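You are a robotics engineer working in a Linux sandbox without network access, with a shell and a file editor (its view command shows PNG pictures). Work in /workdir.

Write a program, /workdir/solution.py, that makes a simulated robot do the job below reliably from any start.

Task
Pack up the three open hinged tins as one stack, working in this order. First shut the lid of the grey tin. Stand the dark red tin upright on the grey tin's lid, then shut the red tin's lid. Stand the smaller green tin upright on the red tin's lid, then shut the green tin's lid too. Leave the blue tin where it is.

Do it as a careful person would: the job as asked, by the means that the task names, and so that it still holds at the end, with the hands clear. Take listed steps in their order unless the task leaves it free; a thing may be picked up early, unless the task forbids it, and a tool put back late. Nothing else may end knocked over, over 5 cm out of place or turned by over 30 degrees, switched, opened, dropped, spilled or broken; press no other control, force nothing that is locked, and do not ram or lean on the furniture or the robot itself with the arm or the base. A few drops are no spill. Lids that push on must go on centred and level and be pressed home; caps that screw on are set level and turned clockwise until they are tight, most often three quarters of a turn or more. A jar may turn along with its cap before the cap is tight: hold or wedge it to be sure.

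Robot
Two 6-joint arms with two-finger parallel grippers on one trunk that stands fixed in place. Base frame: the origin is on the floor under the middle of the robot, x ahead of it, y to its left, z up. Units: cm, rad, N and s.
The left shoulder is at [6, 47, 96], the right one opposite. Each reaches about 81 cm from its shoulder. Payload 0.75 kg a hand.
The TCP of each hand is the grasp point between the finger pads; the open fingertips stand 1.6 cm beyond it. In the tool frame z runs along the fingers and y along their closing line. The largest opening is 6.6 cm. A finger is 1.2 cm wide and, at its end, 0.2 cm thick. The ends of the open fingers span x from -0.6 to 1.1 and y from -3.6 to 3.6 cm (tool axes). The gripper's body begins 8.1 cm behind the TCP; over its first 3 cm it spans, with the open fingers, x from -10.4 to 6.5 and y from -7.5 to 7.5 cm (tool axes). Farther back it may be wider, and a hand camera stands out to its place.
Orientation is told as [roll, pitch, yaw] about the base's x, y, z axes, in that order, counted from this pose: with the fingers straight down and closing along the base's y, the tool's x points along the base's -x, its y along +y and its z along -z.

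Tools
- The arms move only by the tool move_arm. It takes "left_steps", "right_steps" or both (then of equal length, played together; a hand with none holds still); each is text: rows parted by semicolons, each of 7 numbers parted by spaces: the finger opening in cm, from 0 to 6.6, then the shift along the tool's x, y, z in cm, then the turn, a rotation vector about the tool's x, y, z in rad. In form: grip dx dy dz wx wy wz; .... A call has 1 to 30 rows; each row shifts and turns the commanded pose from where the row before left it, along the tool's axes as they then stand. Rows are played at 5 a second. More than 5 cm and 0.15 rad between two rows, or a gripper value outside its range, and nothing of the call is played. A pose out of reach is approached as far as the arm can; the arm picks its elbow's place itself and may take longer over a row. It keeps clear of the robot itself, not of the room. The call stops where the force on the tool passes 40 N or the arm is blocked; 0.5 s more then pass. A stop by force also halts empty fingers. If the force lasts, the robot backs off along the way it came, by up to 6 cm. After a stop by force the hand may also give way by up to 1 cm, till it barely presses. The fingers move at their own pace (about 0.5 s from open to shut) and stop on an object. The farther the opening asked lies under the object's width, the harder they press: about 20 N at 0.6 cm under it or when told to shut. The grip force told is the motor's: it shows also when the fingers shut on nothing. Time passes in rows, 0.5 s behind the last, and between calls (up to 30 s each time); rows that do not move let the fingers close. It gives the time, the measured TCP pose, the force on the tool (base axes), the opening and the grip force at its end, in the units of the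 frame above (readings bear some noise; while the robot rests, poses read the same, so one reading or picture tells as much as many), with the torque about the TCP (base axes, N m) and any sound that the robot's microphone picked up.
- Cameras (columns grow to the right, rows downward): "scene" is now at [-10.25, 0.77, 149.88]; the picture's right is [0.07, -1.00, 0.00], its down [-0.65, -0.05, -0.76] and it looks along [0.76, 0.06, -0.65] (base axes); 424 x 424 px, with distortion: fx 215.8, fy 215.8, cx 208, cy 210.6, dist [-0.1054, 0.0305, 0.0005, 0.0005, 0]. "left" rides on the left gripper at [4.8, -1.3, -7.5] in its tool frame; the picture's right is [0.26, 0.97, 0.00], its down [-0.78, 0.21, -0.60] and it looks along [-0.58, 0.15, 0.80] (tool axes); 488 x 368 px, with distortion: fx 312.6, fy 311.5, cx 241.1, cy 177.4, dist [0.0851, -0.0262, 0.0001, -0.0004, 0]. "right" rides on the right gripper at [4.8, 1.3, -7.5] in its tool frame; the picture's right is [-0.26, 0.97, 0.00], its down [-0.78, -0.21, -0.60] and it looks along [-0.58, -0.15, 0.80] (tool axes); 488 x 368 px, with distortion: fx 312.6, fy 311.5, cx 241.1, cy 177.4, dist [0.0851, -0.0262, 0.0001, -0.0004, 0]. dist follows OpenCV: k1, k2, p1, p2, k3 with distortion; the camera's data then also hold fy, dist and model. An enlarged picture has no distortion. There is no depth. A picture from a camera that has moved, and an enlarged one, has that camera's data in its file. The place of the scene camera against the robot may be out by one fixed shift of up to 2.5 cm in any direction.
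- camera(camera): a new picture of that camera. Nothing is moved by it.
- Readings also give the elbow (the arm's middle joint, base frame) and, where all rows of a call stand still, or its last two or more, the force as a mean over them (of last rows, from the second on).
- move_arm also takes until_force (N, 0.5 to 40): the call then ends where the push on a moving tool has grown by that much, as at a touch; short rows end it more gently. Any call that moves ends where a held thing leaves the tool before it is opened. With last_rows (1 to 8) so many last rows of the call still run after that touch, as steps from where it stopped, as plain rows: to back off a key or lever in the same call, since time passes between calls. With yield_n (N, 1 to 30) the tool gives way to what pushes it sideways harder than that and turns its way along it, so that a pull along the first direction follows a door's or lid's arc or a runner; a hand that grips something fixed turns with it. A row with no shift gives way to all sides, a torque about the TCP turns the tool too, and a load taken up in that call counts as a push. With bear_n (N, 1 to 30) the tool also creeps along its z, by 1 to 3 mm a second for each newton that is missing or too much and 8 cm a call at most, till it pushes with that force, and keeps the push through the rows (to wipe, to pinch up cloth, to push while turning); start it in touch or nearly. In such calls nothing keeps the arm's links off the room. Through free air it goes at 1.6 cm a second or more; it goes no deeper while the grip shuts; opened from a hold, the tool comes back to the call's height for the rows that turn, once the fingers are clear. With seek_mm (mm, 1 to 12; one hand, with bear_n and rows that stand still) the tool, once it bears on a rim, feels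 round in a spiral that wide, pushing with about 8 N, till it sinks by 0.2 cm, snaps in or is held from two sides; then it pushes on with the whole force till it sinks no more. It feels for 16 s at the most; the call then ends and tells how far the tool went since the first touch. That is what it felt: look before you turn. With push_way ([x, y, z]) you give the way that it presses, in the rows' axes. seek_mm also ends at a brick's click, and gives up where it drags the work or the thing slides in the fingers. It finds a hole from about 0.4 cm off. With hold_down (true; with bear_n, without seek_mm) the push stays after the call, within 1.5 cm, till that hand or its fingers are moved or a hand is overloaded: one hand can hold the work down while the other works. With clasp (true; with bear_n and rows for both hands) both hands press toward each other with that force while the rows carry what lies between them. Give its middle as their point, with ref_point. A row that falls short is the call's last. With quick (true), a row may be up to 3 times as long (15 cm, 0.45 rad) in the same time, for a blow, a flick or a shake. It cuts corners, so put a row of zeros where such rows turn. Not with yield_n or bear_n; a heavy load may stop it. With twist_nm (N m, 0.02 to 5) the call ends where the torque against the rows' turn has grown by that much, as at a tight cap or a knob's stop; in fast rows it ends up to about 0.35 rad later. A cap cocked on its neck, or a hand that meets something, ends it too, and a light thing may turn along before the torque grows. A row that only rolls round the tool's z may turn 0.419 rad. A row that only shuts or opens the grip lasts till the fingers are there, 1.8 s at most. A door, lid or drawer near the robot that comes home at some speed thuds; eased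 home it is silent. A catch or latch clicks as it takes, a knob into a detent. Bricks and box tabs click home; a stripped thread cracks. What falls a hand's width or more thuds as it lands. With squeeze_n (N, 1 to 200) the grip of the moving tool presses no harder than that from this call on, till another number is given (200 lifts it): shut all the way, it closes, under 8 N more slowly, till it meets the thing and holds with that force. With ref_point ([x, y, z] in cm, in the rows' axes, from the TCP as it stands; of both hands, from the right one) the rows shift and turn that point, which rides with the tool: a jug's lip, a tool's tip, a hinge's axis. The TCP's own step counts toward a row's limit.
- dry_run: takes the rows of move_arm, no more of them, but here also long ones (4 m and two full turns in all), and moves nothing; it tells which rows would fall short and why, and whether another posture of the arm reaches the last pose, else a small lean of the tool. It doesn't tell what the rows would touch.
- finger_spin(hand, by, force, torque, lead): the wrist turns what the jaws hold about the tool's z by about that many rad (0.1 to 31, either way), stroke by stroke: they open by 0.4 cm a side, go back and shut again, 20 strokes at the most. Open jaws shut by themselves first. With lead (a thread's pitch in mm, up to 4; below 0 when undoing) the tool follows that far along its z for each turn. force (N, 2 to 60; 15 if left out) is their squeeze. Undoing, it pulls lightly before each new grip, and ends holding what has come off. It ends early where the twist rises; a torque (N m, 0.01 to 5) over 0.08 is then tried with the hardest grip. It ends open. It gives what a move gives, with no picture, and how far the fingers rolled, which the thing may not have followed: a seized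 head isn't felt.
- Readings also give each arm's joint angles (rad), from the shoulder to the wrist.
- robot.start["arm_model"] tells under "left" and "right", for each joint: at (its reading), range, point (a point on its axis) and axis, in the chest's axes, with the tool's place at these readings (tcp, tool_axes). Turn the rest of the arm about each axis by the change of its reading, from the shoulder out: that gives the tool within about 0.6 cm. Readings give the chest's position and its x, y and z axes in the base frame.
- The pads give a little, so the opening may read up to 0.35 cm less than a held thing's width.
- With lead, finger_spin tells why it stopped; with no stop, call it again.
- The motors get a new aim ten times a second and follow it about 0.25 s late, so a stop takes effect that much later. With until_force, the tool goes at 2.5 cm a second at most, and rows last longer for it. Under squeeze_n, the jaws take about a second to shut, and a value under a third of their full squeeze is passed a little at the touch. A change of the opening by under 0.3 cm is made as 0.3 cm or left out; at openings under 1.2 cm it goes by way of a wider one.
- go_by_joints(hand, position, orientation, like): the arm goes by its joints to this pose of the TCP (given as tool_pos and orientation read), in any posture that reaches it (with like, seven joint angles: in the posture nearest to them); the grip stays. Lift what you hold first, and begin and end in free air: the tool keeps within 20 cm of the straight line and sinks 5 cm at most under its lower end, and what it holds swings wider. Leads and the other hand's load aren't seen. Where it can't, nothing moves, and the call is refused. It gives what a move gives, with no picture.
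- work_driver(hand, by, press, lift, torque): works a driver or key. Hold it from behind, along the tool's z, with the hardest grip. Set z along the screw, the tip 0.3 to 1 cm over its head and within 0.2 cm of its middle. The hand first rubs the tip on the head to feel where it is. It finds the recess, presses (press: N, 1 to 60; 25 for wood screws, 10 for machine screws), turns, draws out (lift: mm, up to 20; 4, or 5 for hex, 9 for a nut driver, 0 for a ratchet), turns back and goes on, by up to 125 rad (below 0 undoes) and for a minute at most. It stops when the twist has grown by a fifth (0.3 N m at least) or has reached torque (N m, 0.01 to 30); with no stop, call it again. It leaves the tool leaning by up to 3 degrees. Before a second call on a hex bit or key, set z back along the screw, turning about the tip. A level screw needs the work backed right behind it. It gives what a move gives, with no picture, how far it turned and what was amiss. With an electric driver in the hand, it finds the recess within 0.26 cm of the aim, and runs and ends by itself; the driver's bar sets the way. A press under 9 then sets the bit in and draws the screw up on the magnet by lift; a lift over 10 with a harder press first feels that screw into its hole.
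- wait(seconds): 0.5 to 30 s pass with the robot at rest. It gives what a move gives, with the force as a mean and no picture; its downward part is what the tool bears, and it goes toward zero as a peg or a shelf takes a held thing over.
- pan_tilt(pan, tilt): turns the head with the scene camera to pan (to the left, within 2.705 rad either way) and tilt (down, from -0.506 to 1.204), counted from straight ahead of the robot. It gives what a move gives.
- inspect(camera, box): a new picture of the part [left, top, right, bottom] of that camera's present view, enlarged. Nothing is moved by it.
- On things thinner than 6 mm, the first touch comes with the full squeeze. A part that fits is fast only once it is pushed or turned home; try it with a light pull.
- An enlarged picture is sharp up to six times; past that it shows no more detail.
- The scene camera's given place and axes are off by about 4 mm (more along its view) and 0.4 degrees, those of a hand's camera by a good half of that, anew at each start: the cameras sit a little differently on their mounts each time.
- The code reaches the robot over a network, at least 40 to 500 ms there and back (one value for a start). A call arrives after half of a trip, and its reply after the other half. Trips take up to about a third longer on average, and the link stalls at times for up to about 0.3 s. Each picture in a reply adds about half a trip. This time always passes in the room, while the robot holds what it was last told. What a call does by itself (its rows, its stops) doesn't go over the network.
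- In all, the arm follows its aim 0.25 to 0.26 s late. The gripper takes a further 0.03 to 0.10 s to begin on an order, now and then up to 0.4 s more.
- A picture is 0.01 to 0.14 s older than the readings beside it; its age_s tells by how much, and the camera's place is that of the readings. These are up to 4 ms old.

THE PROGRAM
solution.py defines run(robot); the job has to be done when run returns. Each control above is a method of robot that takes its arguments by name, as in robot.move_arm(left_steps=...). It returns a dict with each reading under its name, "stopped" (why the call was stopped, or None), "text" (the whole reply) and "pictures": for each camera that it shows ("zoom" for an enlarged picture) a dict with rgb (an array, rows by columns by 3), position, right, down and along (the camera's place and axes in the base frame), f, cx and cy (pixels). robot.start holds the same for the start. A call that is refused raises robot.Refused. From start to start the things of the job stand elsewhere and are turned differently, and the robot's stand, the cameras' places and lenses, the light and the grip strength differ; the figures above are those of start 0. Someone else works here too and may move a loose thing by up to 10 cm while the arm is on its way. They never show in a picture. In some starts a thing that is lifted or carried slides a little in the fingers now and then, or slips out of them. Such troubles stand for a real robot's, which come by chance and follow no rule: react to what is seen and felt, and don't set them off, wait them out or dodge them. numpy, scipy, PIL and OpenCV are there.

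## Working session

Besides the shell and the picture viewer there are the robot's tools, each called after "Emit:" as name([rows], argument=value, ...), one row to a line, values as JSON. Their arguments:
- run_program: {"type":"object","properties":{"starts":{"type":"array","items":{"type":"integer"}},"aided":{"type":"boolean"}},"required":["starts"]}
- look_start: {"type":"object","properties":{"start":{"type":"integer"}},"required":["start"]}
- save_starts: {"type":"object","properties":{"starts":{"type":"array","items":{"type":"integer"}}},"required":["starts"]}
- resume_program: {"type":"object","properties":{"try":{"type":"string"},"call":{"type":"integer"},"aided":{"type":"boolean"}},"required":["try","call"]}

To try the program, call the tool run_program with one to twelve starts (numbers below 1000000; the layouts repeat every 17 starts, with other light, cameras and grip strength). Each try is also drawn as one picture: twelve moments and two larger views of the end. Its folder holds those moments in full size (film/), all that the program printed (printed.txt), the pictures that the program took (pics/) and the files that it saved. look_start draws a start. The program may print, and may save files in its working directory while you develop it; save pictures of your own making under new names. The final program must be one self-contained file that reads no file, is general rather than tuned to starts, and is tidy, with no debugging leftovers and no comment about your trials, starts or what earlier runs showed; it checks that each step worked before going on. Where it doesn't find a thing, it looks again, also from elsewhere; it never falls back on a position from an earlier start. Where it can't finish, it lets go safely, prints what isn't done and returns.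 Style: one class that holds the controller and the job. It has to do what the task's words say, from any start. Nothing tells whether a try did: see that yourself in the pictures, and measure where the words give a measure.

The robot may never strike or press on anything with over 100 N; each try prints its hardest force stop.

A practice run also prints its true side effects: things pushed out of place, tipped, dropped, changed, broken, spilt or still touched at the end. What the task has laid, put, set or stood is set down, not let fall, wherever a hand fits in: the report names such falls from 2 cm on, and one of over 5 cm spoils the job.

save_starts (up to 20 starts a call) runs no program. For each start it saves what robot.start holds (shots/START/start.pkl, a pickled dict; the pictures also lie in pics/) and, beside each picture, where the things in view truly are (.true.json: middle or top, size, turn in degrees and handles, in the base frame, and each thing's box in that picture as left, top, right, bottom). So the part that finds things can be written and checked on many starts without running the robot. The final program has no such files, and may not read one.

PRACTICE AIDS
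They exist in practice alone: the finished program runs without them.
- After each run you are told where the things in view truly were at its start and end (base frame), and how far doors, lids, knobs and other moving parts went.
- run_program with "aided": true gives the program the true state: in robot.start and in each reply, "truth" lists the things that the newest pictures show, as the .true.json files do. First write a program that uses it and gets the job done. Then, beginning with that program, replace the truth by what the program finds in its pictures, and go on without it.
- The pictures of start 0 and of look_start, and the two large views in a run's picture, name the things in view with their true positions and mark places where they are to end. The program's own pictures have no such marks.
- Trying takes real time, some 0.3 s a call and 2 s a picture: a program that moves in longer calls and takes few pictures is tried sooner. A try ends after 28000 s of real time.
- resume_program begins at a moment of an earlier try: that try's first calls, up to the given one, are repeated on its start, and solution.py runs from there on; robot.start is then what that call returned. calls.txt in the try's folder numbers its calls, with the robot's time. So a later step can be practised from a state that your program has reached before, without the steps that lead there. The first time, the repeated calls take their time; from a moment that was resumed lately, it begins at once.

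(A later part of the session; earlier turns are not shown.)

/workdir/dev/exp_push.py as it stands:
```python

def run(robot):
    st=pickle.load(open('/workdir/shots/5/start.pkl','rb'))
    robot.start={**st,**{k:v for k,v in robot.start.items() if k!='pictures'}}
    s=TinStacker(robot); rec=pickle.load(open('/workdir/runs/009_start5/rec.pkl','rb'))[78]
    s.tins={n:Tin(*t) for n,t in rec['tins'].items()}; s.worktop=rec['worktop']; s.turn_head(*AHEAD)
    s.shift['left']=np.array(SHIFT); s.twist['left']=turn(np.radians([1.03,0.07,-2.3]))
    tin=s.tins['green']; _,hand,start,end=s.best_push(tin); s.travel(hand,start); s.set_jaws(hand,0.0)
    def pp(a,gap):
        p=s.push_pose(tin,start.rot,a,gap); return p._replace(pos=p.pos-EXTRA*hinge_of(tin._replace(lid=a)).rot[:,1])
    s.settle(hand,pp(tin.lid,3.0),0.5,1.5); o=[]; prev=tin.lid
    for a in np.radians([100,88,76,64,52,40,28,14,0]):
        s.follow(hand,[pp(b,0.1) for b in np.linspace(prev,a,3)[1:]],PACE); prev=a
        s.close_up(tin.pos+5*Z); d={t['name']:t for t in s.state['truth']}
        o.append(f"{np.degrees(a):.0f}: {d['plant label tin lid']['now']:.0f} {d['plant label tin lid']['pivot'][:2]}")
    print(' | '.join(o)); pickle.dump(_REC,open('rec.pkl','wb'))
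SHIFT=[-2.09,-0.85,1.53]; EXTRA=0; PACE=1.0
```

Emit:
resume_program(try="009_start5", call=194, aided=true)

```text
start 5: the program ran to its end; ended at 255 s after 23 calls; force stops 0; side effects: labels tin lid is still touched; picture: runs/010_start5/film.png
truly, at the start (base frame, cm): pocket change tin lid middle [32.1, 5.0, 101.4], turned to 108.0 degrees (shut 0.0, open 108.0); mending tin middle [36.4, 23.0, 94.2], turned 90.0 degrees; mending tin lid middle [30.1, 23.0, 101.4], turned to 108.0 degrees (shut 0.0, open 108.0); plant label tin middle [40.3, -14.2, 94.7], turned -10.0 degrees; plant label tin lid middle [41.3, -8.7, 101.9], turned to 108.0 degrees (shut 0.0, open 108.0); thread spool middle [37.7, 22.4, 93.6], turned 83.0 degrees; thread spool middle [37.7, 18.1, 93.6], turned 97.0 degrees; plant label middle [39.8, -16.4, 92.0], turned -10.0 degrees; plant label middle [40.1, -14.5, 92.0], turned -9.0 degrees; plant label middle [40.4, -12.5, 92.0], turned -10.0 degrees; pan cabinet drawer middle [48.5, 39.0, 77.0], slid to 0.0 (shut 0.0, open 39.2)
truly, at the end (base frame, cm): pocket change tin lid middle [38.7, 5.0, 97.3], turned to -0.0 degrees (shut 0.0, open 108.0); mending tin middle [38.1, 5.4, 100.5], turned 92.0 degrees; mending tin lid middle [38.3, 5.4, 103.6], turned to -0.0 degrees (shut 0.0, open 108.0); plant label tin middle [38.7, 5.3, 107.3], turned 91.0 degrees; plant label tin lid middle [38.9, 5.3, 110.9], turned to -0.0 degrees (shut 0.0, open 108.0); thread spool middle [39.4, 4.8, 99.9], turned 85.0 degrees; pocket change tin middle [38.5, 5.0, 94.2], turned 90.0 degrees; flower bulb tin lid middle [60.6, 5.0, 98.4], turned to -0.0 degrees (shut 0.0, open 108.0); food box cabinet drawer middle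 [48.5, -12.0, 76.9], slid to 0.0 (shut 0.0, open 39.2)
truly, parts that move: pocket change tin lid turns from 0 (shut) to 108 (open) degrees: 108 at the start, 0 to 108 on the way, -0 at the end; mending tin lid turns from 0 (shut) to 108 (open) degrees: 108 at the start, -0 to 108 on the way, -0 at the end; plant label tin lid turns from 0 (shut) to 108 (open) degrees: 108 at the start, -0 to 108 on the way, -0 at the end; pan cabinet drawer slides from 0 (shut) to 392 (open) mm: 0 at the start, 0 to 0 on the way, 0 at the end; flower bulb tin lid turns from 0 (shut) to 108 (open) degrees: -0 at the start, -0 to -0 on the way, -0 at the end; food box cabinet drawer slides from 0 (shut) to 392 (open) mm: 0 at the start, 0 to 0 on the way, 0 at the end
100: 93 [34.7, 5.2] | 88: 76 [34.7, 5.2] | 76: 66 [34.7, 5.2] | 64: 49 [34.7, 5.2] | 52: 41 [34.7, 5.2] | 40: 35 [34.7, 5.2] | 28: 18 [34.7, 5.2] | 14: 1 [34.7, 5.2] | 0: -0 [34.7, 5.2]
```

```bash
cd /workdir && sed -i 's/for a in np.radians(\[100,88,76,64,52,40,28,14,0\]):/for a in np.radians([51.5,26]):/; s/np.linspace(prev,a,3)/np.linspace(prev,a,6)/' dev/exp_push.py && cat dev/lib.py dev/hooks.py dev/exp_push.py > solution.py
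```

```text
(no output)
```

Emit:
resume_program(try="009_start5", call=194, aided=true)

```text
start 5: the program ran to its end; ended at 246 s after 9 calls; force stops 0; side effects: labels tin lid is still touched; labels tin lid does not stay where it was left; picture: runs/011_start5/film.png
truly, at the start (base frame, cm): pocket change tin lid middle [32.1, 5.0, 101.4], turned to 108.0 degrees (shut 0.0, open 108.0); mending tin middle [36.4, 23.0, 94.2], turned 90.0 degrees; mending tin lid middle [30.1, 23.0, 101.4], turned to 108.0 degrees (shut 0.0, open 108.0); plant label tin middle [40.3, -14.2, 94.7], turned -10.0 degrees; plant label tin lid middle [41.3, -8.7, 101.9], turned to 108.0 degrees (shut 0.0, open 108.0); thread spool middle [37.7, 22.4, 93.6], turned 83.0 degrees; thread spool middle [37.7, 18.1, 93.6], turned 97.0 degrees; plant label middle [39.8, -16.4, 92.0], turned -10.0 degrees; plant label middle [40.1, -14.5, 92.0], turned -9.0 degrees; plant label middle [40.4, -12.5, 92.0], turned -10.0 degrees; pan cabinet drawer middle [48.5, 39.0, 77.0], slid to 0.0 (shut 0.0, open 39.2)
truly, at the end (base frame, cm): pocket change tin lid middle [38.7, 5.0, 97.3], turned to -0.0 degrees (shut 0.0, open 108.0); mending tin middle [38.1, 5.4, 100.5], turned 92.0 degrees; mending tin lid middle [38.3, 5.4, 103.6], turned to -0.0 degrees (shut 0.0, open 108.0); plant label tin middle [38.7, 5.3, 107.3], turned 91.0 degrees; plant label tin lid middle [38.5, 5.3, 112.4], turned to 20.8 degrees (shut 0.0, open 108.0); pocket change tin middle [38.5, 5.0, 94.2], turned 90.0 degrees; food box cabinet drawer middle [48.5, -12.0, 76.9], slid to 0.0 (shut 0.0, open 39.2)
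truly, parts that move: pocket change tin lid turns from 0 (shut) to 108 (open) degrees: 108 at the start, -0 to 108 on the way, -0 at the end; mending tin lid turns from 0 (shut) to 108 (open) degrees: 108 at the start, -0 to 108 on the way, -0 at the end; plant label tin lid turns from 0 (shut) to 108 (open) degrees: 108 at the start, 20.8 to 108 on the way, 20.8 at the end; pan cabinet drawer slides from 0 (shut) to 392 (open) mm: 0 at the start, 0 to 0 on the way, 0 at the end; flower bulb tin lid turns from 0 (shut) to 108 (open) degrees: -0 at the start, -0 to -0 on the way, -0 at the end; food box cabinet drawer slides from 0 (shut) to 392 (open) mm: 0 at the start, 0 to 0 on the way, 0 at the end
52: 34 [34.7, 5.2] | 26: 21 [34.7, 5.2]
```

```bash
cd /workdir && cat build.sh && wc -l src/* && cat src/00_head.py src/10_arm.py
```

```text
#!/bin/bash
cd /workdir; cat src/[0-9]*.py > dev/lib.py
if [ "$1" = dev ]; then cat dev/lib.py dev/hooks.py > solution.py; else cp dev/lib.py solution.py; fi
python3 -m py_compile solution.py && wc -l solution.py
  149 src/00_head.py
  186 src/10_arm.py
  161 src/20_vision.py
  272 src/30_look.py
  144 src/40_plan.py
  203 src/50_job.py
 1115 total
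"""Stack three hinged tins and shut their lids.

The tins are found by fitting a box-and-lid model to camera pictures. They are too wide for the
jaws, so they are carried open, pinched by the lid or a wall, and shut with the fingertips.
Units are cm and rad. A tin's frame has its origin in the middle of its foot, x along the hinge,
y toward the hinge and z up.
"""
import itertools
from collections import namedtuple

import cv2
import numpy as np
from scipy.ndimage import binary_fill_holes
from scipy.spatial.transform import Rotation

Tin = namedtuple("Tin", "name pos rot lid")
Box = namedtuple("Box", "centre rot half")
Pose = namedtuple("Pose", "pos rot")
Grip = namedtuple("Grip", "hand hold opening cost")

SIZES = {"grey": (15.0, 9.0, 5.5), "red": (15.0, 9.0, 5.5),
         "green": (11.5, 8.0, 6.5), "blue": (11.5, 8.0, 6.5)}
WALL = 0.3
LID_GAP, LID_THICK, LID_OVERHANG = 0.15, 0.62, 0.15
TAB_HALF = (1.6, 0.8, 0.3)
LID_OPEN = np.radians(108)
LID_SHUT = np.radians(3)
USUAL_WORKTOP = 90.0
SEEN = 0.5
AHEAD = (0.0, 0.75)

WIDE_OPEN = 6.6
STANDOFF = 7.0
HOVER = 2.8

X, Y, Z = np.eye(3)
CORNERS = np.array(list(itertools.product((-1, 1), repeat=3)), float)
DOWN = np.diag([-1.0, 1.0, -1.0])
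HANDS = ("left", "right")


def turn(vector):
    return Rotation.from_rotvec(vector).as_matrix()


def turn_vector(rot):
    return Rotation.from_matrix(rot).as_rotvec()


def unit(vector):
    return vector / np.linalg.norm(vector, axis=-1, keepdims=True)


def wrap(angle):
    return (angle + np.pi) % (2 * np.pi) - np.pi


def yaw_of(rot):
    return np.arctan2(rot[1, 0], rot[0, 0])


def tilt_of(rot):
    return np.arccos(np.clip(rot[2, 2], -1, 1))


def chain(first, second):
    """A pose given in the frame of another, as seen from outside. Both may be stacks of poses."""
    return Pose(first.pos + (first.rot @ second.pos[..., None])[..., 0], first.rot @ second.rot)


def inverse(pose):
    rot = np.swapaxes(pose.rot, -1, -2)
    return Pose(-(rot @ pose.pos[..., None])[..., 0], rot)


def stacked(poses):
    return Pose(np.array([pose.pos for pose in poses]), np.array([pose.rot for pose in poses]))


def backed_off(pose, distance):
    return Pose(pose.pos - distance * pose.rot[..., 2], pose.rot)


def raised(pose, height):
    return pose._replace(pos=pose.pos + height * Z)


def corners_of(box):
    return box.centre + (CORNERS * box.half) @ box.rot.T


def hinge_of(tin):
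    """The lid's frame: on the hinge, with -y along the lid and z out of its top."""
    _, width, height = SIZES[tin.name]
    return Pose(tin.pos + tin.rot @ (0, width / 2, height + LID_GAP), tin.rot @ turn(-tin.lid * X))


def parts_of(tin):
    """A tin's body, lid and tab as boxes."""
    length, width, height = SIZES[tin.name]
    at, rot = hinge_of(tin)
    return [Box(tin.pos + tin.rot[:, 2] * height / 2, tin.rot, np.array([length, width, height]) / 2),
            Box(at + rot @ (0, -width / 2, LID_THICK / 2), rot,
                np.array([length + 2 * LID_OVERHANG, width, LID_THICK]) / 2),
            Box(at + rot @ (0, -width - TAB_HALF[1], LID_THICK / 2), rot, np.array(TAB_HALF))]


def hollow_parts_of(tin):
    """A tin's floor, walls, lid and tab as boxes."""
    body, lid, tab = parts_of(tin)
    plates = []
    for side in (-Z, X, -X, Y, -Y):
        plates.append(Box(body.centre + body.rot @ (side * (body.half - WALL / 2)), body.rot,
                          np.where(side == 0, body.half, WALL / 2)))
    return plates + [lid, tab]


def top_of(tin):
    """The height of a shut tin's lid."""
    return tin.pos[2] + SIZES[tin.name][2] + LID_GAP + LID_THICK


def clearance(centres, radii, boxes):
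    """The least gap between a set of spheres and the boxes, for each set in a stack."""
    least = np.full(centres.shape[:-2], np.inf)
    for box in boxes:
        outside = np.maximum(np.abs((centres - box.centre) @ box.rot) - box.half, 0)
        least = np.minimum(least, (np.linalg.norm(outside, axis=-1) - radii).min(-1))
    return least


def project(picture, points):
    """Pixels and depths of points in a picture without distortion."""
    ray = np.asarray(points) - picture["position"]
    depth = np.maximum(ray @ picture["along"], 0.5)
    plane = np.stack([ray @ picture["right"], ray @ picture["down"]], -1) / depth[..., None]
    return picture["f"] * plane + (picture["cx"], picture["cy"]), depth


def ray_entry(eye, points, box, margin):
    """Where the rays from the eye to the points enter a box (1 is at the point, inf is a miss)."""
    start = (eye - box.centre) @ box.rot
    step = (points - eye) @ box.rot
    step = np.where(np.abs(step) < 1e-9, 1e-9, step)
    one, other = (-box.half - margin - start) / step, (box.half + margin - start) / step
    enter, leave = np.minimum(one, other).max(1), np.maximum(one, other).min(1)
    return np.where((enter < leave) & (leave > 0), enter, np.inf)


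class TinStacker:
    """The controller and the job.

    Everything is planned in the frame in which the scene camera sees the room. For each hand a
    shift and a twist, measured with its own camera, lead from its readings into that frame.
    A step that goes wrong raises RuntimeError; the job then looks afresh and goes on from there.
    """

    def __init__(self, robot):
        self.robot = robot
        self.state = dict(robot.start)
        self.lenses = robot.start["pictures"]
        self.links = {}
        for hand in HANDS:
            model = robot.start["arm_model"][hand]
            joints = np.array([model["point"][1], model["point"][3], model["point"][5], model["tcp"]])
            self.links[hand] = (joints[0] + self.state["chest position"],
                                *np.linalg.norm(np.diff(joints, axis=0), axis=1))
        self.opening = dict.fromkeys(HANDS, WIDE_OPEN)
        self.shift = {hand: np.zeros(3) for hand in HANDS}
        self.twist = {hand: np.eye(3) for hand in HANDS}
        self.shifts_seen = {hand: [] for hand in HANDS}
        self.tins = {}
        self.worktop = None
        self.worktop_hue = None
        self.worktop_points = np.zeros((0, 2))
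        self.landmarks = None
        self.head = None
        self.held = None
        self.last_alarm = np.zeros(3)

    # ----- the arms' geometry -----

    def joints_for(self, hand, pose):
        """Waist, upper arm and forearm angles and the wrist's roll, bend and spin for a stack of poses."""
        shoulder, upper, fore, tool = self.links[hand]
        rot = self.twist[hand].T @ pose.rot
        wrist = pose.pos - self.shift[hand] - tool * rot[..., 2] - shoulder
        far = np.linalg.norm(wrist, axis=-1)
        waist, lean = np.arctan2(wrist[..., 1], wrist[..., 0]), np.arccos(wrist[..., 2] / far)
        upper_lean = lean - np.arccos(np.clip((upper ** 2 + far ** 2 - fore ** 2) / (2 * upper * far), -1, 1))
        fore_lean = lean + np.arccos(np.clip((fore ** 2 + far ** 2 - upper ** 2) / (2 * fore * far), -1, 1))
        local = turn(-fore_lean[..., None] * Y) @ turn(-waist[..., None] * Z) @ rot
        return np.stack([waist, upper_lean, fore_lean, np.arctan2(local[..., 1, 2], local[..., 0, 2]),
                         np.arccos(np.clip(local[..., 2, 2], -1, 1)),
                         np.arctan2(local[..., 2, 1], -local[..., 2, 0])], -1)

    def arm_at(self, hand, joints):
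        """The elbow, the wrist and the tool's pose for a stack of joint angles."""
        shoulder, upper, fore, tool = self.links[hand]
        waist, upper_lean, fore_lean, roll, bend, spin = np.moveaxis(joints[..., None], -2, 0)
        forearm = turn(waist * Z) @ turn(fore_lean * Y)
        elbow = shoulder + self.shift[hand] + upper * (turn(waist * Z) @ turn(upper_lean * Y))[..., 2]
        wrist = elbow + fore * forearm[..., 2]
        rot = forearm @ turn(roll * Z) @ turn(bend * Y) @ turn(spin * Z)
        return elbow, wrist, Pose(wrist + tool * rot[..., 2], self.twist[hand] @ rot)

    def strain(self, hand, pose):
        """How near the arm is to a limit or a singular posture: 0 is at ease, 1 is as far as plans go."""
        _, upper, fore, roll, bend, spin = np.moveaxis(self.joints_for(hand, pose), -1, 0)
        return np.maximum.reduce([(1.15 - fore + upper) / 0.5, (fore - upper - 2.2) / 0.4, (upper - 1.1) / 0.2,
                                  (bend - 1.75) / 0.3, (0.7 - bend) / 0.35, (np.abs(roll) - 1.5) / 0.6,
                                  (np.abs(spin) - 2.2) / 0.55, np.zeros_like(bend)])

    @staticmethod
    def tool_spheres(opening):
        """Spheres that fill the fingers (the first twelve) and the gripper, in the tool's frame."""
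        spheres = [(0.2, side * (opening / 2 + radius - 0.2), z, radius)
                   for z, radius in ((1.0, 0.6), (-0.4, 0.8), (-1.9, 1.0), (-3.4, 1.3), (-5.0, 1.6), (-6.8, 1.9))
                   for side in (-1, 1)]
        spheres += [(x, y, -10.0, 2.0) for x in (-2.5, 0, 2.5) for y in (-5.8, -2.9, 0, 2.9, 5.8)]
        spheres += [(4.9, y, -8.8, 2.0) for y in (-1.3, 1.3)]
        spheres += [(x, y, z, 2.2) for x in (-5.5, -8.4) for y in (-2, 2) for z in (-10.3, -13.5)]
        spheres += [(0, 0, z, 3.8) for z in (-13.5, -17, -20)]
        spheres = np.array(spheres)
        return spheres[:, :3], spheres[:, 3]

    def arm_spheres(self, hand, pose, opening):
        """Spheres that fill the tool and the forearm, for a stack of poses."""
        elbow, wrist, _ = self.arm_at(hand, self.joints_for(hand, pose))
        centres, radii = self.tool_spheres(opening)
        tool = pose.pos[..., None, :] + centres @ np.swapaxes(pose.rot, -1, -2)
        forearm = elbow[..., None, :] + np.linspace(0, 0.9, 8)[:, None] * (wrist - elbow)[..., None, :]
        return np.concatenate([tool, forearm], -2), np.r_[radii, np.full(8, 3.6)]

    def parts_but(self, name=None):
        return [box for tin in self.tins.values() if tin.name != name for box in parts_of(tin)]

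    def obstacles(self, hand, but=None):
        """The worktop, the other hand and the tins as boxes."""
        other = self.hand_pose(HANDS[hand == "left"])
        return [Box((self.worktop - 10) * Z, np.eye(3), np.array([200.0, 200.0, 10.0])),
                Box(backed_off(other, 11).pos, other.rot, np.array([10.0, 8.0, 13.0]))] + self.parts_but(but)

    # ----- moving -----

    def call(self, control, **arguments):
        reply = getattr(self.robot, control)(**arguments)
        self.state.update(reply)
        return reply

    def reading(self, hand):
        rot = Rotation.from_euler("xyz", self.state[hand + "_orientation"]).as_matrix() @ DOWN
        return Pose(np.array(self.state[hand + "_tool_pos"], float), rot)

    def hand_pose(self, hand):
        pos, rot = self.reading(hand)
        return Pose(pos + self.shift[hand], self.twist[hand] @ rot)

    def play(self, hand, rows, **options):
        for first in range(0, len(rows), 30):
            text = "; ".join(" ".join(f"{value:.4f}" for value in (self.opening[hand], *row))
                             for row in rows[first:first + 30])
            stopped = self.call("move_arm", **{hand + "_steps": text}, **options)["stopped"]
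            if stopped:
                raise RuntimeError(f"the {hand} arm was stopped: {stopped}")

    def follow(self, hand, poses, pace):
        """Go through the poses at so many cm a row, easing in and out."""
        path = stacked([self.hand_pose(hand), *poses])
        shifts = np.diff(path.pos, axis=0)
        turns = turn_vector(path.rot[1:] @ np.swapaxes(path.rot[:-1], 1, 2))
        costs = np.maximum(np.linalg.norm(shifts, axis=1) / pace,
                           np.linalg.norm(turns, axis=1) / min(0.12, 0.06 * pace)) + 1e-6
        marks = np.r_[0, np.cumsum(costs)]
        count = int(np.ceil(marks[-1])) + (marks[-1] > 1)
        speeds = np.minimum(1, 0.5 * np.minimum(np.arange(1, count + 1), np.arange(count, 0, -1)))
        rows, last = [], Pose(path.pos[0], path.rot[0])
        for mark in np.cumsum(speeds) / speeds.sum() * marks[-1]:
            leg = min(np.searchsorted(marks, mark, "right") - 1, len(costs) - 1)
            share = (mark - marks[leg]) / costs[leg]
            pose = Pose(path.pos[leg] + share * shifts[leg], turn(share * turns[leg]) @ path.rot[leg])
            rot = self.twist[hand].T @ last.rot
            rows.append([*(rot.T @ (pose.pos - last.pos)), *turn_vector(last.rot.T @ pose.rot)])
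            last = pose
        self.play(hand, rows)

    def settle(self, hand, pose, within=0.25, pace=1.0):
        """Go to a pose nearby and take up what the soft joints lag behind."""
        for _ in range(3):
            now = self.hand_pose(hand)
            if (np.linalg.norm(now.pos - pose.pos) < within
                    and np.linalg.norm(turn_vector(now.rot.T @ pose.rot)) < 0.08 * within):
                return
            self.follow(hand, [pose], pace)

    def set_jaws(self, hand, opening):
        if opening != self.opening[hand]:
            self.opening[hand] = opening
            self.play(hand, [np.zeros(6)] * 3)

    def route(self, hand, goal):
        """Poses along a way to the goal, straight in the joints or by one detour, that keeps off the tins."""
        first, last = self.joints_for(hand, self.hand_pose(hand)), self.joints_for(hand, goal)
        detours = [(first + last) / 2]
        for back, share in itertools.product((0.15, 0.3, 0.5), (0.5, 0.8, 0.2, 1.0, 0.0)):
            detours.append(first + share * (last - first) - (0, back, back / 2, 0, 0, 0))
        ways = []
        for detour in detours:
            way = self.arm_at(hand, np.r_[np.linspace(first, detour, 16), np.linspace(detour, last, 16)])[2]
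            gaps = clearance(*self.arm_spheres(hand, way, self.opening[hand]), self.obstacles(hand))
            gone = np.r_[0, np.cumsum(np.linalg.norm(np.diff(way.pos, axis=0), axis=1))]
            wanted = np.minimum.reduce([np.full(32, 4.0), gaps[0] + 0.2 * gone, gaps[-1] + 0.2 * (gone[-1] - gone)])
            ways.append((min(np.min(gaps - wanted), -0.1), -len(ways), gaps.min() - min(gaps[0], gaps[-1], 1.5), way))
        _, _, spare, way = max(ways, key=lambda entry: entry[:2])
        if spare < -0.3:
            raise RuntimeError(f"there is no free way for the {hand} arm")
        return [Pose(*pose) for pose in zip(*way)][1:]

    def travel(self, hand, goal):
        self.follow(hand, self.route(hand, goal), 3.5)

    def park(self, hand):
        """Bring a hand out of the camera's way, in front of its shoulder."""
        self.twist[hand] = np.eye(3)
        shifts = self.shifts_seen[hand] or self.shifts_seen[HANDS[hand == "left"]]
        if shifts:
            self.shift[hand] = np.median(shifts, axis=0)
        home = Pose(self.links[hand][0] + self.shift[hand] + (22, 0, 22), DOWN)
        if np.linalg.norm(self.hand_pose(hand).pos - home.pos) > 5:
            if self.worktop is None:
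                self.follow(hand, [home], 3.5)
            else:
                self.travel(hand, home)
        self.set_jaws(hand, WIDE_OPEN)
```

```bash
cd /workdir && cat src/20_vision.py src/30_look.py
```

```text
    # ----- fitting the tin model to a picture -----

    @staticmethod
    def colour_votes(rgb, worktop_hue=None):
        """For each tin a map from -1 to 1 of how much a pixel has its colour; and the worktop's hue."""
        soft = cv2.GaussianBlur(rgb.astype(np.float32), (0, 0), 1.0)
        red, green, blue = np.moveaxis(np.log(soft + 3), 2, 0)
        rosy, warm = red - green, green - blue
        yellow = warm + rosy / 2
        votes = {"red": (rosy - 0.55 * warm - 0.33) / 0.1,
                 "green": np.minimum(0.09 - rosy, (warm - rosy - 0.36) / 1.5) / 0.06,
                 "blue": np.minimum((-0.06 - rosy - warm) / 0.08, (soft[..., 2] - 25) / 8)}
        coloured = np.maximum.reduce(list(votes.values()))
        if worktop_hue is None:
            worktop = (coloured < 0) & (yellow > 0.4)
            worktop_hue = np.median(yellow[worktop]) if worktop.any() else 0.7
        limit = worktop_hue * np.interp(soft.mean(2), (45, 110), (0.71, 0.58))
        votes["grey"] = np.minimum((limit - yellow) / 0.08, -coloured)
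        votes = {name: np.clip(vote, -1, 1).astype(np.float32) for name, vote in votes.items()}
        for name in ("red", "green"):
            holes = binary_fill_holes(votes[name] > 0) & (votes[name] <= 0)
            votes[name][cv2.dilate(np.uint8(holes), np.ones((3, 3))) > 0] = 1
        near_blue = cv2.dilate(cv2.erode(votes["blue"], np.ones((5, 5))), np.ones((25, 25)))
        votes["blue"] = np.maximum(votes["blue"], np.minimum(near_blue, votes["grey"] + votes["blue"] + 1))
        return votes, worktop_hue

    @staticmethod
    def outline_mask(picture, tin, scale=1.0):
        height, width = picture["rgb"].shape[:2]
        mask = np.zeros((round(height * scale), round(width * scale)), np.uint8)
        for box in parts_of(tin)[:2]:
            pixels = (project(picture, corners_of(box))[0] + 0.5) * scale - 0.5
            cv2.fillConvexPoly(mask, cv2.convexHull(np.int32(pixels * 16)), 1, shift=4)
        return mask

    def edge_samples(self, picture, tin):
        """Visible points on a tin's edges: place, normal in the picture, on the lid, on the outline."""
        eye, parts = picture["position"], parts_of(tin)
        found = []
        for index, box in enumerate(parts[:2]):
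            local_eye = (eye - box.centre) @ box.rot
            middle = project(picture, box.centre)[0]
            for axis, first, second in itertools.product(range(3), (-1, 1), (-1, 1)):
                signs = np.roll([0, first, second], axis)
                facing = np.sum(signs * local_eye > box.half)
                reach = box.rot[:, axis] * box.half[axis]
                centre = box.centre + box.rot @ (signs * box.half)
                ends = project(picture, [centre - reach, centre + reach])[0]
                count = min(int(np.linalg.norm(ends[1] - ends[0]) / 12), 30)
                if facing == 0 or count < 2:
                    continue
                normal = unit(ends[1] - ends[0])[::-1] * (1, -1)
                normal *= np.sign(normal @ (ends[0] - middle)) or 1
                for along in np.linspace(-1, 1, 2 * count + 1)[1::2]:
                    found.append([*(centre + 0.94 * along * reach), *normal, index, facing == 1])
        found = np.array(found).reshape(-1, 7)
        points, on_lid, outline = found[:, :3], found[:, 5] > 0, found[:, 6] > 0
        pixels = project(picture, points)[0]
        seen = np.all((pixels > 4) & (pixels < np.array(picture["rgb"].shape[1::-1]) - 5), axis=1)
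        seen &= np.isinf(ray_entry(eye, points, parts[2], 0.35))
        for box, other_part in ((parts[0], on_lid), (parts[1], ~on_lid)):
            seen &= ~other_part | (ray_entry(eye, points, box, -0.05) > 1)
            outline &= ~other_part | np.isinf(ray_entry(eye, points, box, 0.3))
        for box in self.parts_but(tin.name):
            seen &= ray_entry(eye, points, box, 0.0) > 0.995
        return points[seen], found[seen, 3:5], on_lid[seen], outline[seen]

    @staticmethod
    def profiles(image, pixels, normals, reach):
        """The image across each edge sample, averaged along the edge."""
        across = np.arange(-reach, reach + 1)[None, :, None, None] * normals[:, None, None, :]
        along = np.arange(-5, 6, 2)[None, None, :, None] * (normals[:, ::-1] * (1, -1))[:, None, None, :]
        grid = (pixels[:, None, None, :] + across + along).astype(np.float32)
        flat = grid.reshape(len(pixels), -1, 2)
        values = cv2.remap(image, flat[..., 0], flat[..., 1], cv2.INTER_LINEAR, borderMode=cv2.BORDER_REPLICATE)
        return values.reshape(*grid.shape[:3], -1).mean(2)

    def measure_edges(self, picture, tin, reach, by_colour):
        """How far each visible edge sample lies from the edge in the picture, and how sure that is."""
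        points, normals, on_lid, outline = self.edge_samples(picture, tin)
        if len(points) == 0:
            return points, normals, on_lid, np.zeros(0), np.zeros(0)
        pixels = project(picture, points)[0]
        clear = self.profiles(picture["hidden"], pixels, normals, min(reach, 8)).max((1, 2)) < 0.4
        places = np.arange(-reach, reach) + 0.5
        if by_colour:
            clear &= outline
            vote = self.profiles(picture["votes"][tin.name], pixels, normals, reach)[..., 0]
            inside = np.cumsum(vote, 1)[:, :-1]
            outside = vote.sum(1, keepdims=True) - inside
            chance = np.exp(inside - outside - (inside - outside).max(1, keepdims=True))
            best = chance.argmax(1)
            rows = np.arange(len(best))
            contrast = np.minimum(inside[rows, best], -outside[rows, best])
            weight = np.clip(contrast / 2, 0, 1)
        else:
            colours = self.profiles(picture["smooth"], pixels, normals, reach)
            slope = np.linalg.norm(np.diff(colours, axis=1), axis=2) / (colours.mean((1, 2))[:, None] + 20)
            peak = slope.max(1, keepdims=True) + 1e-6
            chance = np.maximum(slope / peak - 0.6, 1e-6) ** 2
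            weight = np.clip(peak[:, 0] / 0.08, 0, 1) * np.where(outline, 1.0, 0.4)
        chance /= chance.sum(1, keepdims=True)
        offset = chance @ places
        weight = weight / (1 + np.maximum(chance @ places ** 2 - offset ** 2 - 0.5, 0))
        return points[clear], normals[clear], on_lid[clear], offset[clear], weight[clear]

    def fit(self, picture, guess, spread, shift=(0, 0, 0)):
        """Move a tin and its lid till they match the picture.

        spread is the covariance of the foot's shift, the turn and the lid's angle about the guess;
        shift is where to begin.
        """
        stiffness = np.linalg.inv(spread + 1e-9 * np.eye(7))
        change = np.r_[shift, 0.0, 0.0, 0.0, 0.0]

        def moved():
            return Tin(guess.name, guess.pos + change[:3], turn(change[3:6]) @ guess.rot, guess.lid + change[6])

        for reach, by_colour in [(reach, True) for reach in (20, 20, 12, 12, 7, 7, 5)] + [(3, False)] * 3:
            tin = moved()
            points, normals, on_lid, offsets, weights = self.measure_edges(picture, tin, reach, by_colour)
            pixels, depth = project(picture, points)
            lean = np.sum(normals * (pixels - (picture["cx"], picture["cy"])), 1)
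            pull = (picture["f"] * normals @ np.array([picture["right"], picture["down"]])
                    - lean[:, None] * picture["along"]) / depth[:, None]
            swing = np.sum(pull * np.cross(points - hinge_of(tin).pos, tin.rot[:, 0]), 1)
            rows = np.column_stack([pull, np.cross(points - tin.pos, pull), swing * on_lid])
            noise, step = 1.0 + 0.2 * reach, np.zeros(7)
            for _ in range(4):
                trust = weights / (1 + ((offsets - rows @ step) / (0.35 * reach)) ** 2) / noise ** 2
                step = np.linalg.solve(rows.T * trust @ rows + stiffness,
                                       rows.T @ (trust * offsets) - stiffness @ change)
            change += step
        return moved()

    def agreement(self, picture, tin):
        """The share of a tin's visible outline that the picture bears out."""
        *_, offset, weight = self.measure_edges(picture, tin, 7, True)
        return np.sum((np.abs(offset) < 2.5) & (weight > 0.25)) / max(len(offset), 16)

    def slide_match(self, picture, tin, within):
        """The shift across the view, up to so many cm, that best lays a tin's outline on its colour."""
        scale = 0.25
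        mask = self.outline_mask(picture, tin, scale)
        if not mask.any():
            return -np.inf, np.zeros(3)
        votes = picture["votes"][tin.name] * (1 - picture["hidden"])
        votes = cv2.resize(votes, mask.shape[::-1], interpolation=cv2.INTER_AREA)
        depth = project(picture, tin.pos)[1]
        per_pixel = depth / picture["f"] / scale
        pad = int(within / per_pixel) + 1
        ring = cv2.dilate(mask, np.ones((7, 7), np.uint8))
        left, top, width, height = cv2.boundingRect(ring)
        pattern = (2.0 * mask - ring)[top:top + height, left:left + width].astype(np.float32)
        votes = cv2.copyMakeBorder(votes, pad, pad, pad, pad, cv2.BORDER_CONSTANT, value=0)
        match = cv2.matchTemplate(votes[top:top + height + 2 * pad, left:left + width + 2 * pad],
                                  pattern, cv2.TM_CCORR)
        _, score, _, (column, row) = cv2.minMaxLoc(match)
        shift = ((column - pad) * picture["right"] + (row - pad) * picture["down"]) * per_pixel
        return score / np.abs(pattern).sum(), shift

    # ----- finding the tins -----

    def turn_head(self, pan, tilt):
        self.call("pan_tilt", pan=pan, tilt=tilt)
        self.head = self.picture("scene")

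    def picture(self, camera, box=None):
        """A picture without distortion, with its colour votes and the parts that the robot hides."""
        height, width = self.lenses[camera]["rgb"].shape[:2]
        picture = dict(self.call("inspect", camera=camera, box=box or [0, 0, width, height])["pictures"]["zoom"])
        for key in ("position", "right", "down", "along"):
            picture[key] = np.array(picture[key], float)
        picture["smooth"] = cv2.GaussianBlur(picture["rgb"].astype(np.float32), (0, 0), 0.7)
        is_overview = camera == "scene" and box is None
        votes, hue = self.colour_votes(picture["rgb"], self.worktop_hue if is_overview else None)
        picture["votes"] = votes
        if box:
            self.worktop_hue = hue
        arms = np.full(picture["rgb"].shape[:2], camera != "scene", np.uint8)
        for hand in HANDS if camera == "scene" else ():
            centres, radii = self.arm_spheres(hand, self.hand_pose(hand), self.state[hand + "_gripper_width"])
            for pixel, depth, radius in zip(*project(picture, centres), radii):
                if depth > 10:
                    cv2.circle(arms, np.int32(pixel).tolist(), int((radius + 1.8) * picture["f"] / depth), 1, -1)
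        dull = (votes["grey"] > 0) | ((picture["smooth"].max(2) < 60) & (camera == "scene"))
        picture["hidden"] = np.float32(arms & dull & (votes["red"] < 0) & (votes["green"] < 0))
        return picture

    def close_up(self, point, radius=15):
        """The scene camera's picture of what lies round a point."""
        lens = self.lenses["scene"]
        ray = point - self.head["position"]
        depth = ray @ self.head["along"]
        plane = np.array([ray @ self.head["right"], ray @ self.head["down"]]) / depth
        k1, k2 = lens.get("dist", (0, 0))[:2]
        pixel = lens["f"] * plane * (1 + k1 * (plane @ plane) + k2 * (plane @ plane) ** 2) + (lens["cx"], lens["cy"])
        half = min(radius * lens["f"] / depth, 100)
        pixel = np.clip(pixel, half, np.array(lens["rgb"].shape[1::-1]) - half - 1)
        return self.picture("scene", np.int32(np.r_[pixel - half, pixel + half]).tolist())

    @staticmethod
    def plan_view(picture, image, height, cell):
        """An image as seen from above on a level plane, and the place of each of its cells."""
        places = np.stack(np.meshgrid(np.arange(18, 95, cell), np.arange(-62, 62, cell), height, indexing="ij"), -1)
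        pixels, depth = project(picture, places[:, :, 0])
        pixels = np.where(depth[..., None] > 3, pixels, -9).astype(np.float32)
        return cv2.remap(image, pixels[..., 0], pixels[..., 1], cv2.INTER_LINEAR), places[:, :, 0]

    def worktop_guess(self):
        return self.worktop or float(np.median([tin.pos[2] for tin in self.tins.values()] or USUAL_WORKTOP))

    def colour_patches(self, picture, name):
        """The middles of the patches that have a tin's colour and about its size, the likeliest first."""
        level = self.worktop_guess() + 6
        colour = np.maximum(picture["votes"][name], 0) * (1 - picture["hidden"])
        colour, places = self.plan_view(picture, colour, level, 0.5)
        score = cv2.GaussianBlur(colour, (0, 0), 6) - 1.5 * cv2.blur(colour, (71, 71))
        peaks = (score == cv2.dilate(score, np.ones((25, 25)))) & (score > 0.12)
        return places[peaks][np.argsort(-score[peaks])][:3]

    def standing_spread(self, shift, swing, lid):
        """The covariance for a tin that stands upright; its height is free till the worktop's is known."""
        return np.diag([shift, shift, 0.02 if self.worktop else 5.0, 0, 0, swing, lid]) ** 2

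    def recognise(self, picture, name, middle, lids, levels):
        """The tin that best explains a patch, at any turn; the first of the lid angles is the expected one."""
        eye, guesses = picture["position"], []
        for level, lid, yaw in itertools.product(levels, lids, np.radians(range(0, 360, 15))):
            centre = eye + (middle - eye) * (level + 5 - eye[2]) / (middle[2] - eye[2])
            guess = Tin(name, centre - 5 * Z, turn(yaw * Z), lid)
            if lid < 0.3 and name in self.tins and guess.rot[:, 0] @ self.tins[name].rot[:, 0] < 0:
                continue
            score, shift = self.slide_match(picture, guess, 12)
            sight = guess.pos + shift - eye
            guess = guess._replace(pos=eye + sight * (level - eye[2]) / sight[2])
            if level == levels[0] or self.support_of(guess):
                guesses.append((score + 0.05 * (lid == lids[0]), guess))
        guesses.sort(key=lambda entry: -entry[0])
        fits = [self.fit(picture, guess, self.standing_spread(4, 0.3, 0.1)) for _, guess in guesses[:10]]
        return max(fits, key=lambda tin: self.likeness(picture, tin) + 0.35 * (abs(tin.lid - lids[0]) < 0.2))

    def likeness(self, picture, tin):
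        """A score for choosing between fits: outline, filled area, creases and a lid within its range."""
        *_, offset, weight = self.measure_edges(picture, tin, 3, False)
        edges = np.sum(weight * (np.abs(offset) < 1.2)) / max(len(offset), 16)
        overswing = max(-tin.lid, tin.lid - LID_OPEN, 0.05)
        return self.agreement(picture, tin) + 4 * self.slide_match(picture, tin, 0)[0] + edges - 3 * overswing

    def search(self, name):
        """With the hands parked, look for a tin anywhere on the worktop, turning the head if need be."""
        lids = [0.0 if name == "blue" else LID_OPEN]
        if name in self.tins:
            lids = [self.tins[name].lid]
            lids += [lid for lid in np.linspace(0, LID_OPEN, 4) if abs(lid - lids[0]) > 0.2]
        levels = [self.worktop_guess()]
        levels += [top_of(tin) for tin in self.tins.values() if tin.name != name and tin.lid < 0.3]
        for glance in (None, (0.45, 0.7), (-0.45, 0.7), AHEAD):
            if glance:
                self.turn_head(*glance)
            finds = []
            for middle in self.colour_patches(self.picture("scene"), name):
                tin = self.recognise(self.close_up(middle, 21), name, middle, lids, levels)
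                picture = self.close_up(tin.pos + 5 * Z)
                tin = self.fit(picture, tin, self.standing_spread(2, 0.1, 0.05))
                finds.append((self.agreement(picture, tin), tin, picture))
                if finds[-1][0] > 0.7:
                    break
            agreement, tin, picture = max(finds, key=lambda find: find[0], default=(0, None, None))
            if agreement > SEEN:
                self.tins[name] = tin
                return picture
        raise RuntimeError(f"the {name} tin cannot be found")

    def find_again(self, name):
        """Find a tin that has been moved a little way, at the same height, with a hand in view."""
        before = self.tins[name]
        middle = before.pos + 5 * Z
        picture = self.close_up(middle, 21)
        tin = self.recognise(picture, name, middle, [before.lid], [before.pos[2]])
        if self.agreement(picture, tin) < 0.7:
            raise RuntimeError(f"the {name} tin has moved")
        self.tins[name] = tin._replace(lid=before.lid)

    def track(self, name):
        """Measure a standing tin where it is expected. Tells whether it is there."""
        guess = self.tins[name]
        covered = any(self.support_of(tin) == name for tin in self.tins.values())
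        picture = self.close_up(guess.pos + 5 * Z)
        tin = self.fit(picture, guess, self.standing_spread(1.5, 0.15, 0 if covered else 0.15))
        if self.agreement(picture, tin) < SEEN:
            return covered
        self.tins[name] = tin._replace(lid=0.0 if covered else max(tin.lid, 0.0))
        return True

    def has_moved(self, name):
        """Whether what the hand leaves in sight of a tin says that it has been moved.

        An alarm is not raised twice over a tin that has since been found in the same place.
        """
        before = self.tins[name]
        picture = self.close_up(before.pos + 5 * Z)
        now = self.fit(picture, before, self.standing_spread(1.0, 0.1, 0.02))
        *_, offset, weight = self.measure_edges(picture, now, 7, True)
        amiss = np.sum((np.abs(offset) > 2.5) | (weight < 0.25))
        moved = (amiss > max(5, 0.5 * len(offset)) or np.linalg.norm(now.pos - before.pos) > 0.8
                 or abs(yaw_of(before.rot.T @ now.rot)) > 0.08)
        if not moved or np.linalg.norm(self.last_alarm - before.pos) < 0.5:
            return False
        self.last_alarm = before.pos
        return True

    def support_of(self, tin):
        """The name of the tin on whose shut lid this one stands, or None."""
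        for other in self.tins.values():
            offset = (tin.pos - other.pos) @ other.rot
            if (other.name != tin.name and other.lid < 0.3 and abs(tin.pos[2] - top_of(other)) < 1
                    and np.all(np.abs(offset[:2]) < np.array(SIZES[other.name][:2]) / 2)):
                return other.name
        return None

    def first_survey(self):
        """Find the tins, the worktop's height and landmarks in its pattern."""
        self.turn_head(*AHEAD)
        pictures = [self.search(name) for name in ("red", "green", "grey")]
        try:
            pictures.append(self.search("blue"))
        except RuntimeError as trouble:
            print(trouble)
        self.worktop = self.worktop_guess()
        for picture, tin in zip(pictures, list(self.tins.values())):
            level = tin._replace(pos=np.r_[tin.pos[:2], self.worktop])
            self.tins[tin.name] = self.fit(picture, level, self.standing_spread(2, 0.1, 0.03), tin.pos - level.pos)
            self.note_worktop(corners_of(parts_of(self.tins[tin.name])[0]))
        self.landmarks = [np.concatenate(part) for part in zip(*map(self.pattern_features, pictures))]

    def survey(self):
        for name in ("green", "red", "grey"):
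            if not self.track(name):
                self.search(name)
        if "blue" in self.tins:
            self.track("blue")

    def watch_held(self):
        """Measure how the carried tin hangs in the fingers."""
        name, grip = self.held
        hand = self.hand_pose(grip.hand)
        guess = self.tins[name]._replace(**chain(hand, inverse(grip.hold))._asdict())
        picture = self.close_up(guess.pos + 5 * Z)
        play = np.zeros((7, 7))
        play[:3, :3] = hand.rot * (1.0, 0.5, 1.0)
        play[3:6, 3:6] = hand.rot * (0.06, 0.15, 0.06)
        play[:3, 3:6] = np.cross(play[3:6, 3:6].T, guess.pos - hand.pos).T
        play[6, 6] = 0.015
        fits = [self.fit(picture, guess, play @ play.T, shift)
                for shift in (np.zeros(3), self.slide_match(picture, guess, 4)[1])]
        tin = max(fits, key=lambda fit: self.likeness(picture, fit))
        if self.state[grip.hand + "_gripper_width"] < 0.08:
            raise RuntimeError(f"the {name} tin is not in the fingers")
        if self.agreement(picture, tin) < 0.45:
            tin = guess
        self.tins[name] = tin
        self.held = name, grip._replace(hold=chain(inverse(tin), hand))
        return tin

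    # ----- finding the hands -----

    def pattern_features(self, picture):
        """Places and descriptions of the features in the worktop's pattern."""
        free = 1 - picture["hidden"]
        for tin in self.tins.values():
            if project(picture, tin.pos)[1] > 40:
                free = free * (1 - self.outline_mask(picture, tin))
        shade, places = self.plan_view(picture, np.log(picture["smooth"].mean(2) + 8), self.worktop, 0.12)
        free = np.float32(self.plan_view(picture, free, self.worktop, 0.12)[0] > 0.99)

        def local_mean(image):
            return cv2.blur(image * free, (45, 45)) / (cv2.blur(free, (45, 45)) + 1e-4)

        shade = (shade - local_mean(shade)) * free
        shade /= np.sqrt(np.abs(local_mean(shade ** 2))) + 0.03
        keys, descriptions = cv2.SIFT_create(3000).detectAndCompute(
            np.uint8(np.clip(128 + 50 * shade, 0, 255)), cv2.erode(np.uint8(free), np.ones((5, 5))))
        if not keys:
            return np.zeros((0, 3)), np.zeros((0, 128), np.float32)
        return places[0, 0] + 0.12 * np.array([(key.pt[1], key.pt[0], 0) for key in keys]), descriptions

    def note_worktop(self, points):
        """Widen the outline of what is known to be worktop."""
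        points = np.float32(np.r_[self.worktop_points, points[:, :2]])
        self.worktop_points = cv2.convexHull(points)[:, 0]

    def locate_hand(self, hand):
        """Measure a hand's true pose by the worktop's pattern in its camera. Tells whether that worked."""
        picture = self.picture(hand)
        seen, descriptions = self.pattern_features(picture)
        matches = cv2.BFMatcher().match(descriptions, self.landmarks[1]) if len(seen) else []
        seen = seen[[match.queryIdx for match in matches]]
        known = self.landmarks[0][[match.trainIdx for match in matches]]
        near = np.linalg.norm(seen - known, axis=1) < 16
        if near.sum() < 30:
            return False
        known, pixels = known[near], project(picture, seen[near])[0]
        agree = cv2.findHomography(known[:, :2], pixels, cv2.RANSAC, 2.5)[1].ravel() > 0
        if agree.sum() < 30:
            return False
        axes = np.array([picture["right"], picture["down"], picture["along"]])
        lens = np.array([[picture["f"], 0, picture["cx"]], [0, picture["f"], picture["cy"]], [0, 0, 1]])
        _, rot, offset = cv2.solvePnP(known[agree], pixels[agree], lens, None,
                                      turn_vector(axes), -axes @ picture["position"], True)
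        true_axes = turn(rot.ravel())
        twist, tool = true_axes.T @ axes, self.reading(hand).pos
        shift = -true_axes.T @ offset.ravel() + twist @ (tool - picture["position"]) - tool
        if np.linalg.norm(turn_vector(twist)) > 0.2 or np.linalg.norm(shift) > 5:
            return False
        self.shift[hand], self.twist[hand] = shift, twist
        self.shifts_seen[hand].append(shift)
        self.note_worktop(known[agree])
        return True

    def sight_worktop(self, hand, point):
        """Hold a hand high, with its camera toward a point of the worktop, and locate it."""
        shoulder = self.links[hand][0]
        toward = unit((point - shoulder) * (1, 1, 0))
        distance = np.clip((point - shoulder) @ toward - 14, 24, 40)
        heading = np.arctan2(toward[1], toward[0])
        for swing in (0.0, 0.3, -0.3):
            rot = turn((heading + swing) * Z) @ turn(-0.1 * Y) @ DOWN
            self.travel(hand, Pose(np.r_[(shoulder + distance * toward)[:2], self.worktop + 25], rot))
            if self.locate_hand(hand):
                return
        raise RuntimeError(f"the {hand} hand's camera does not recognise the worktop")
```

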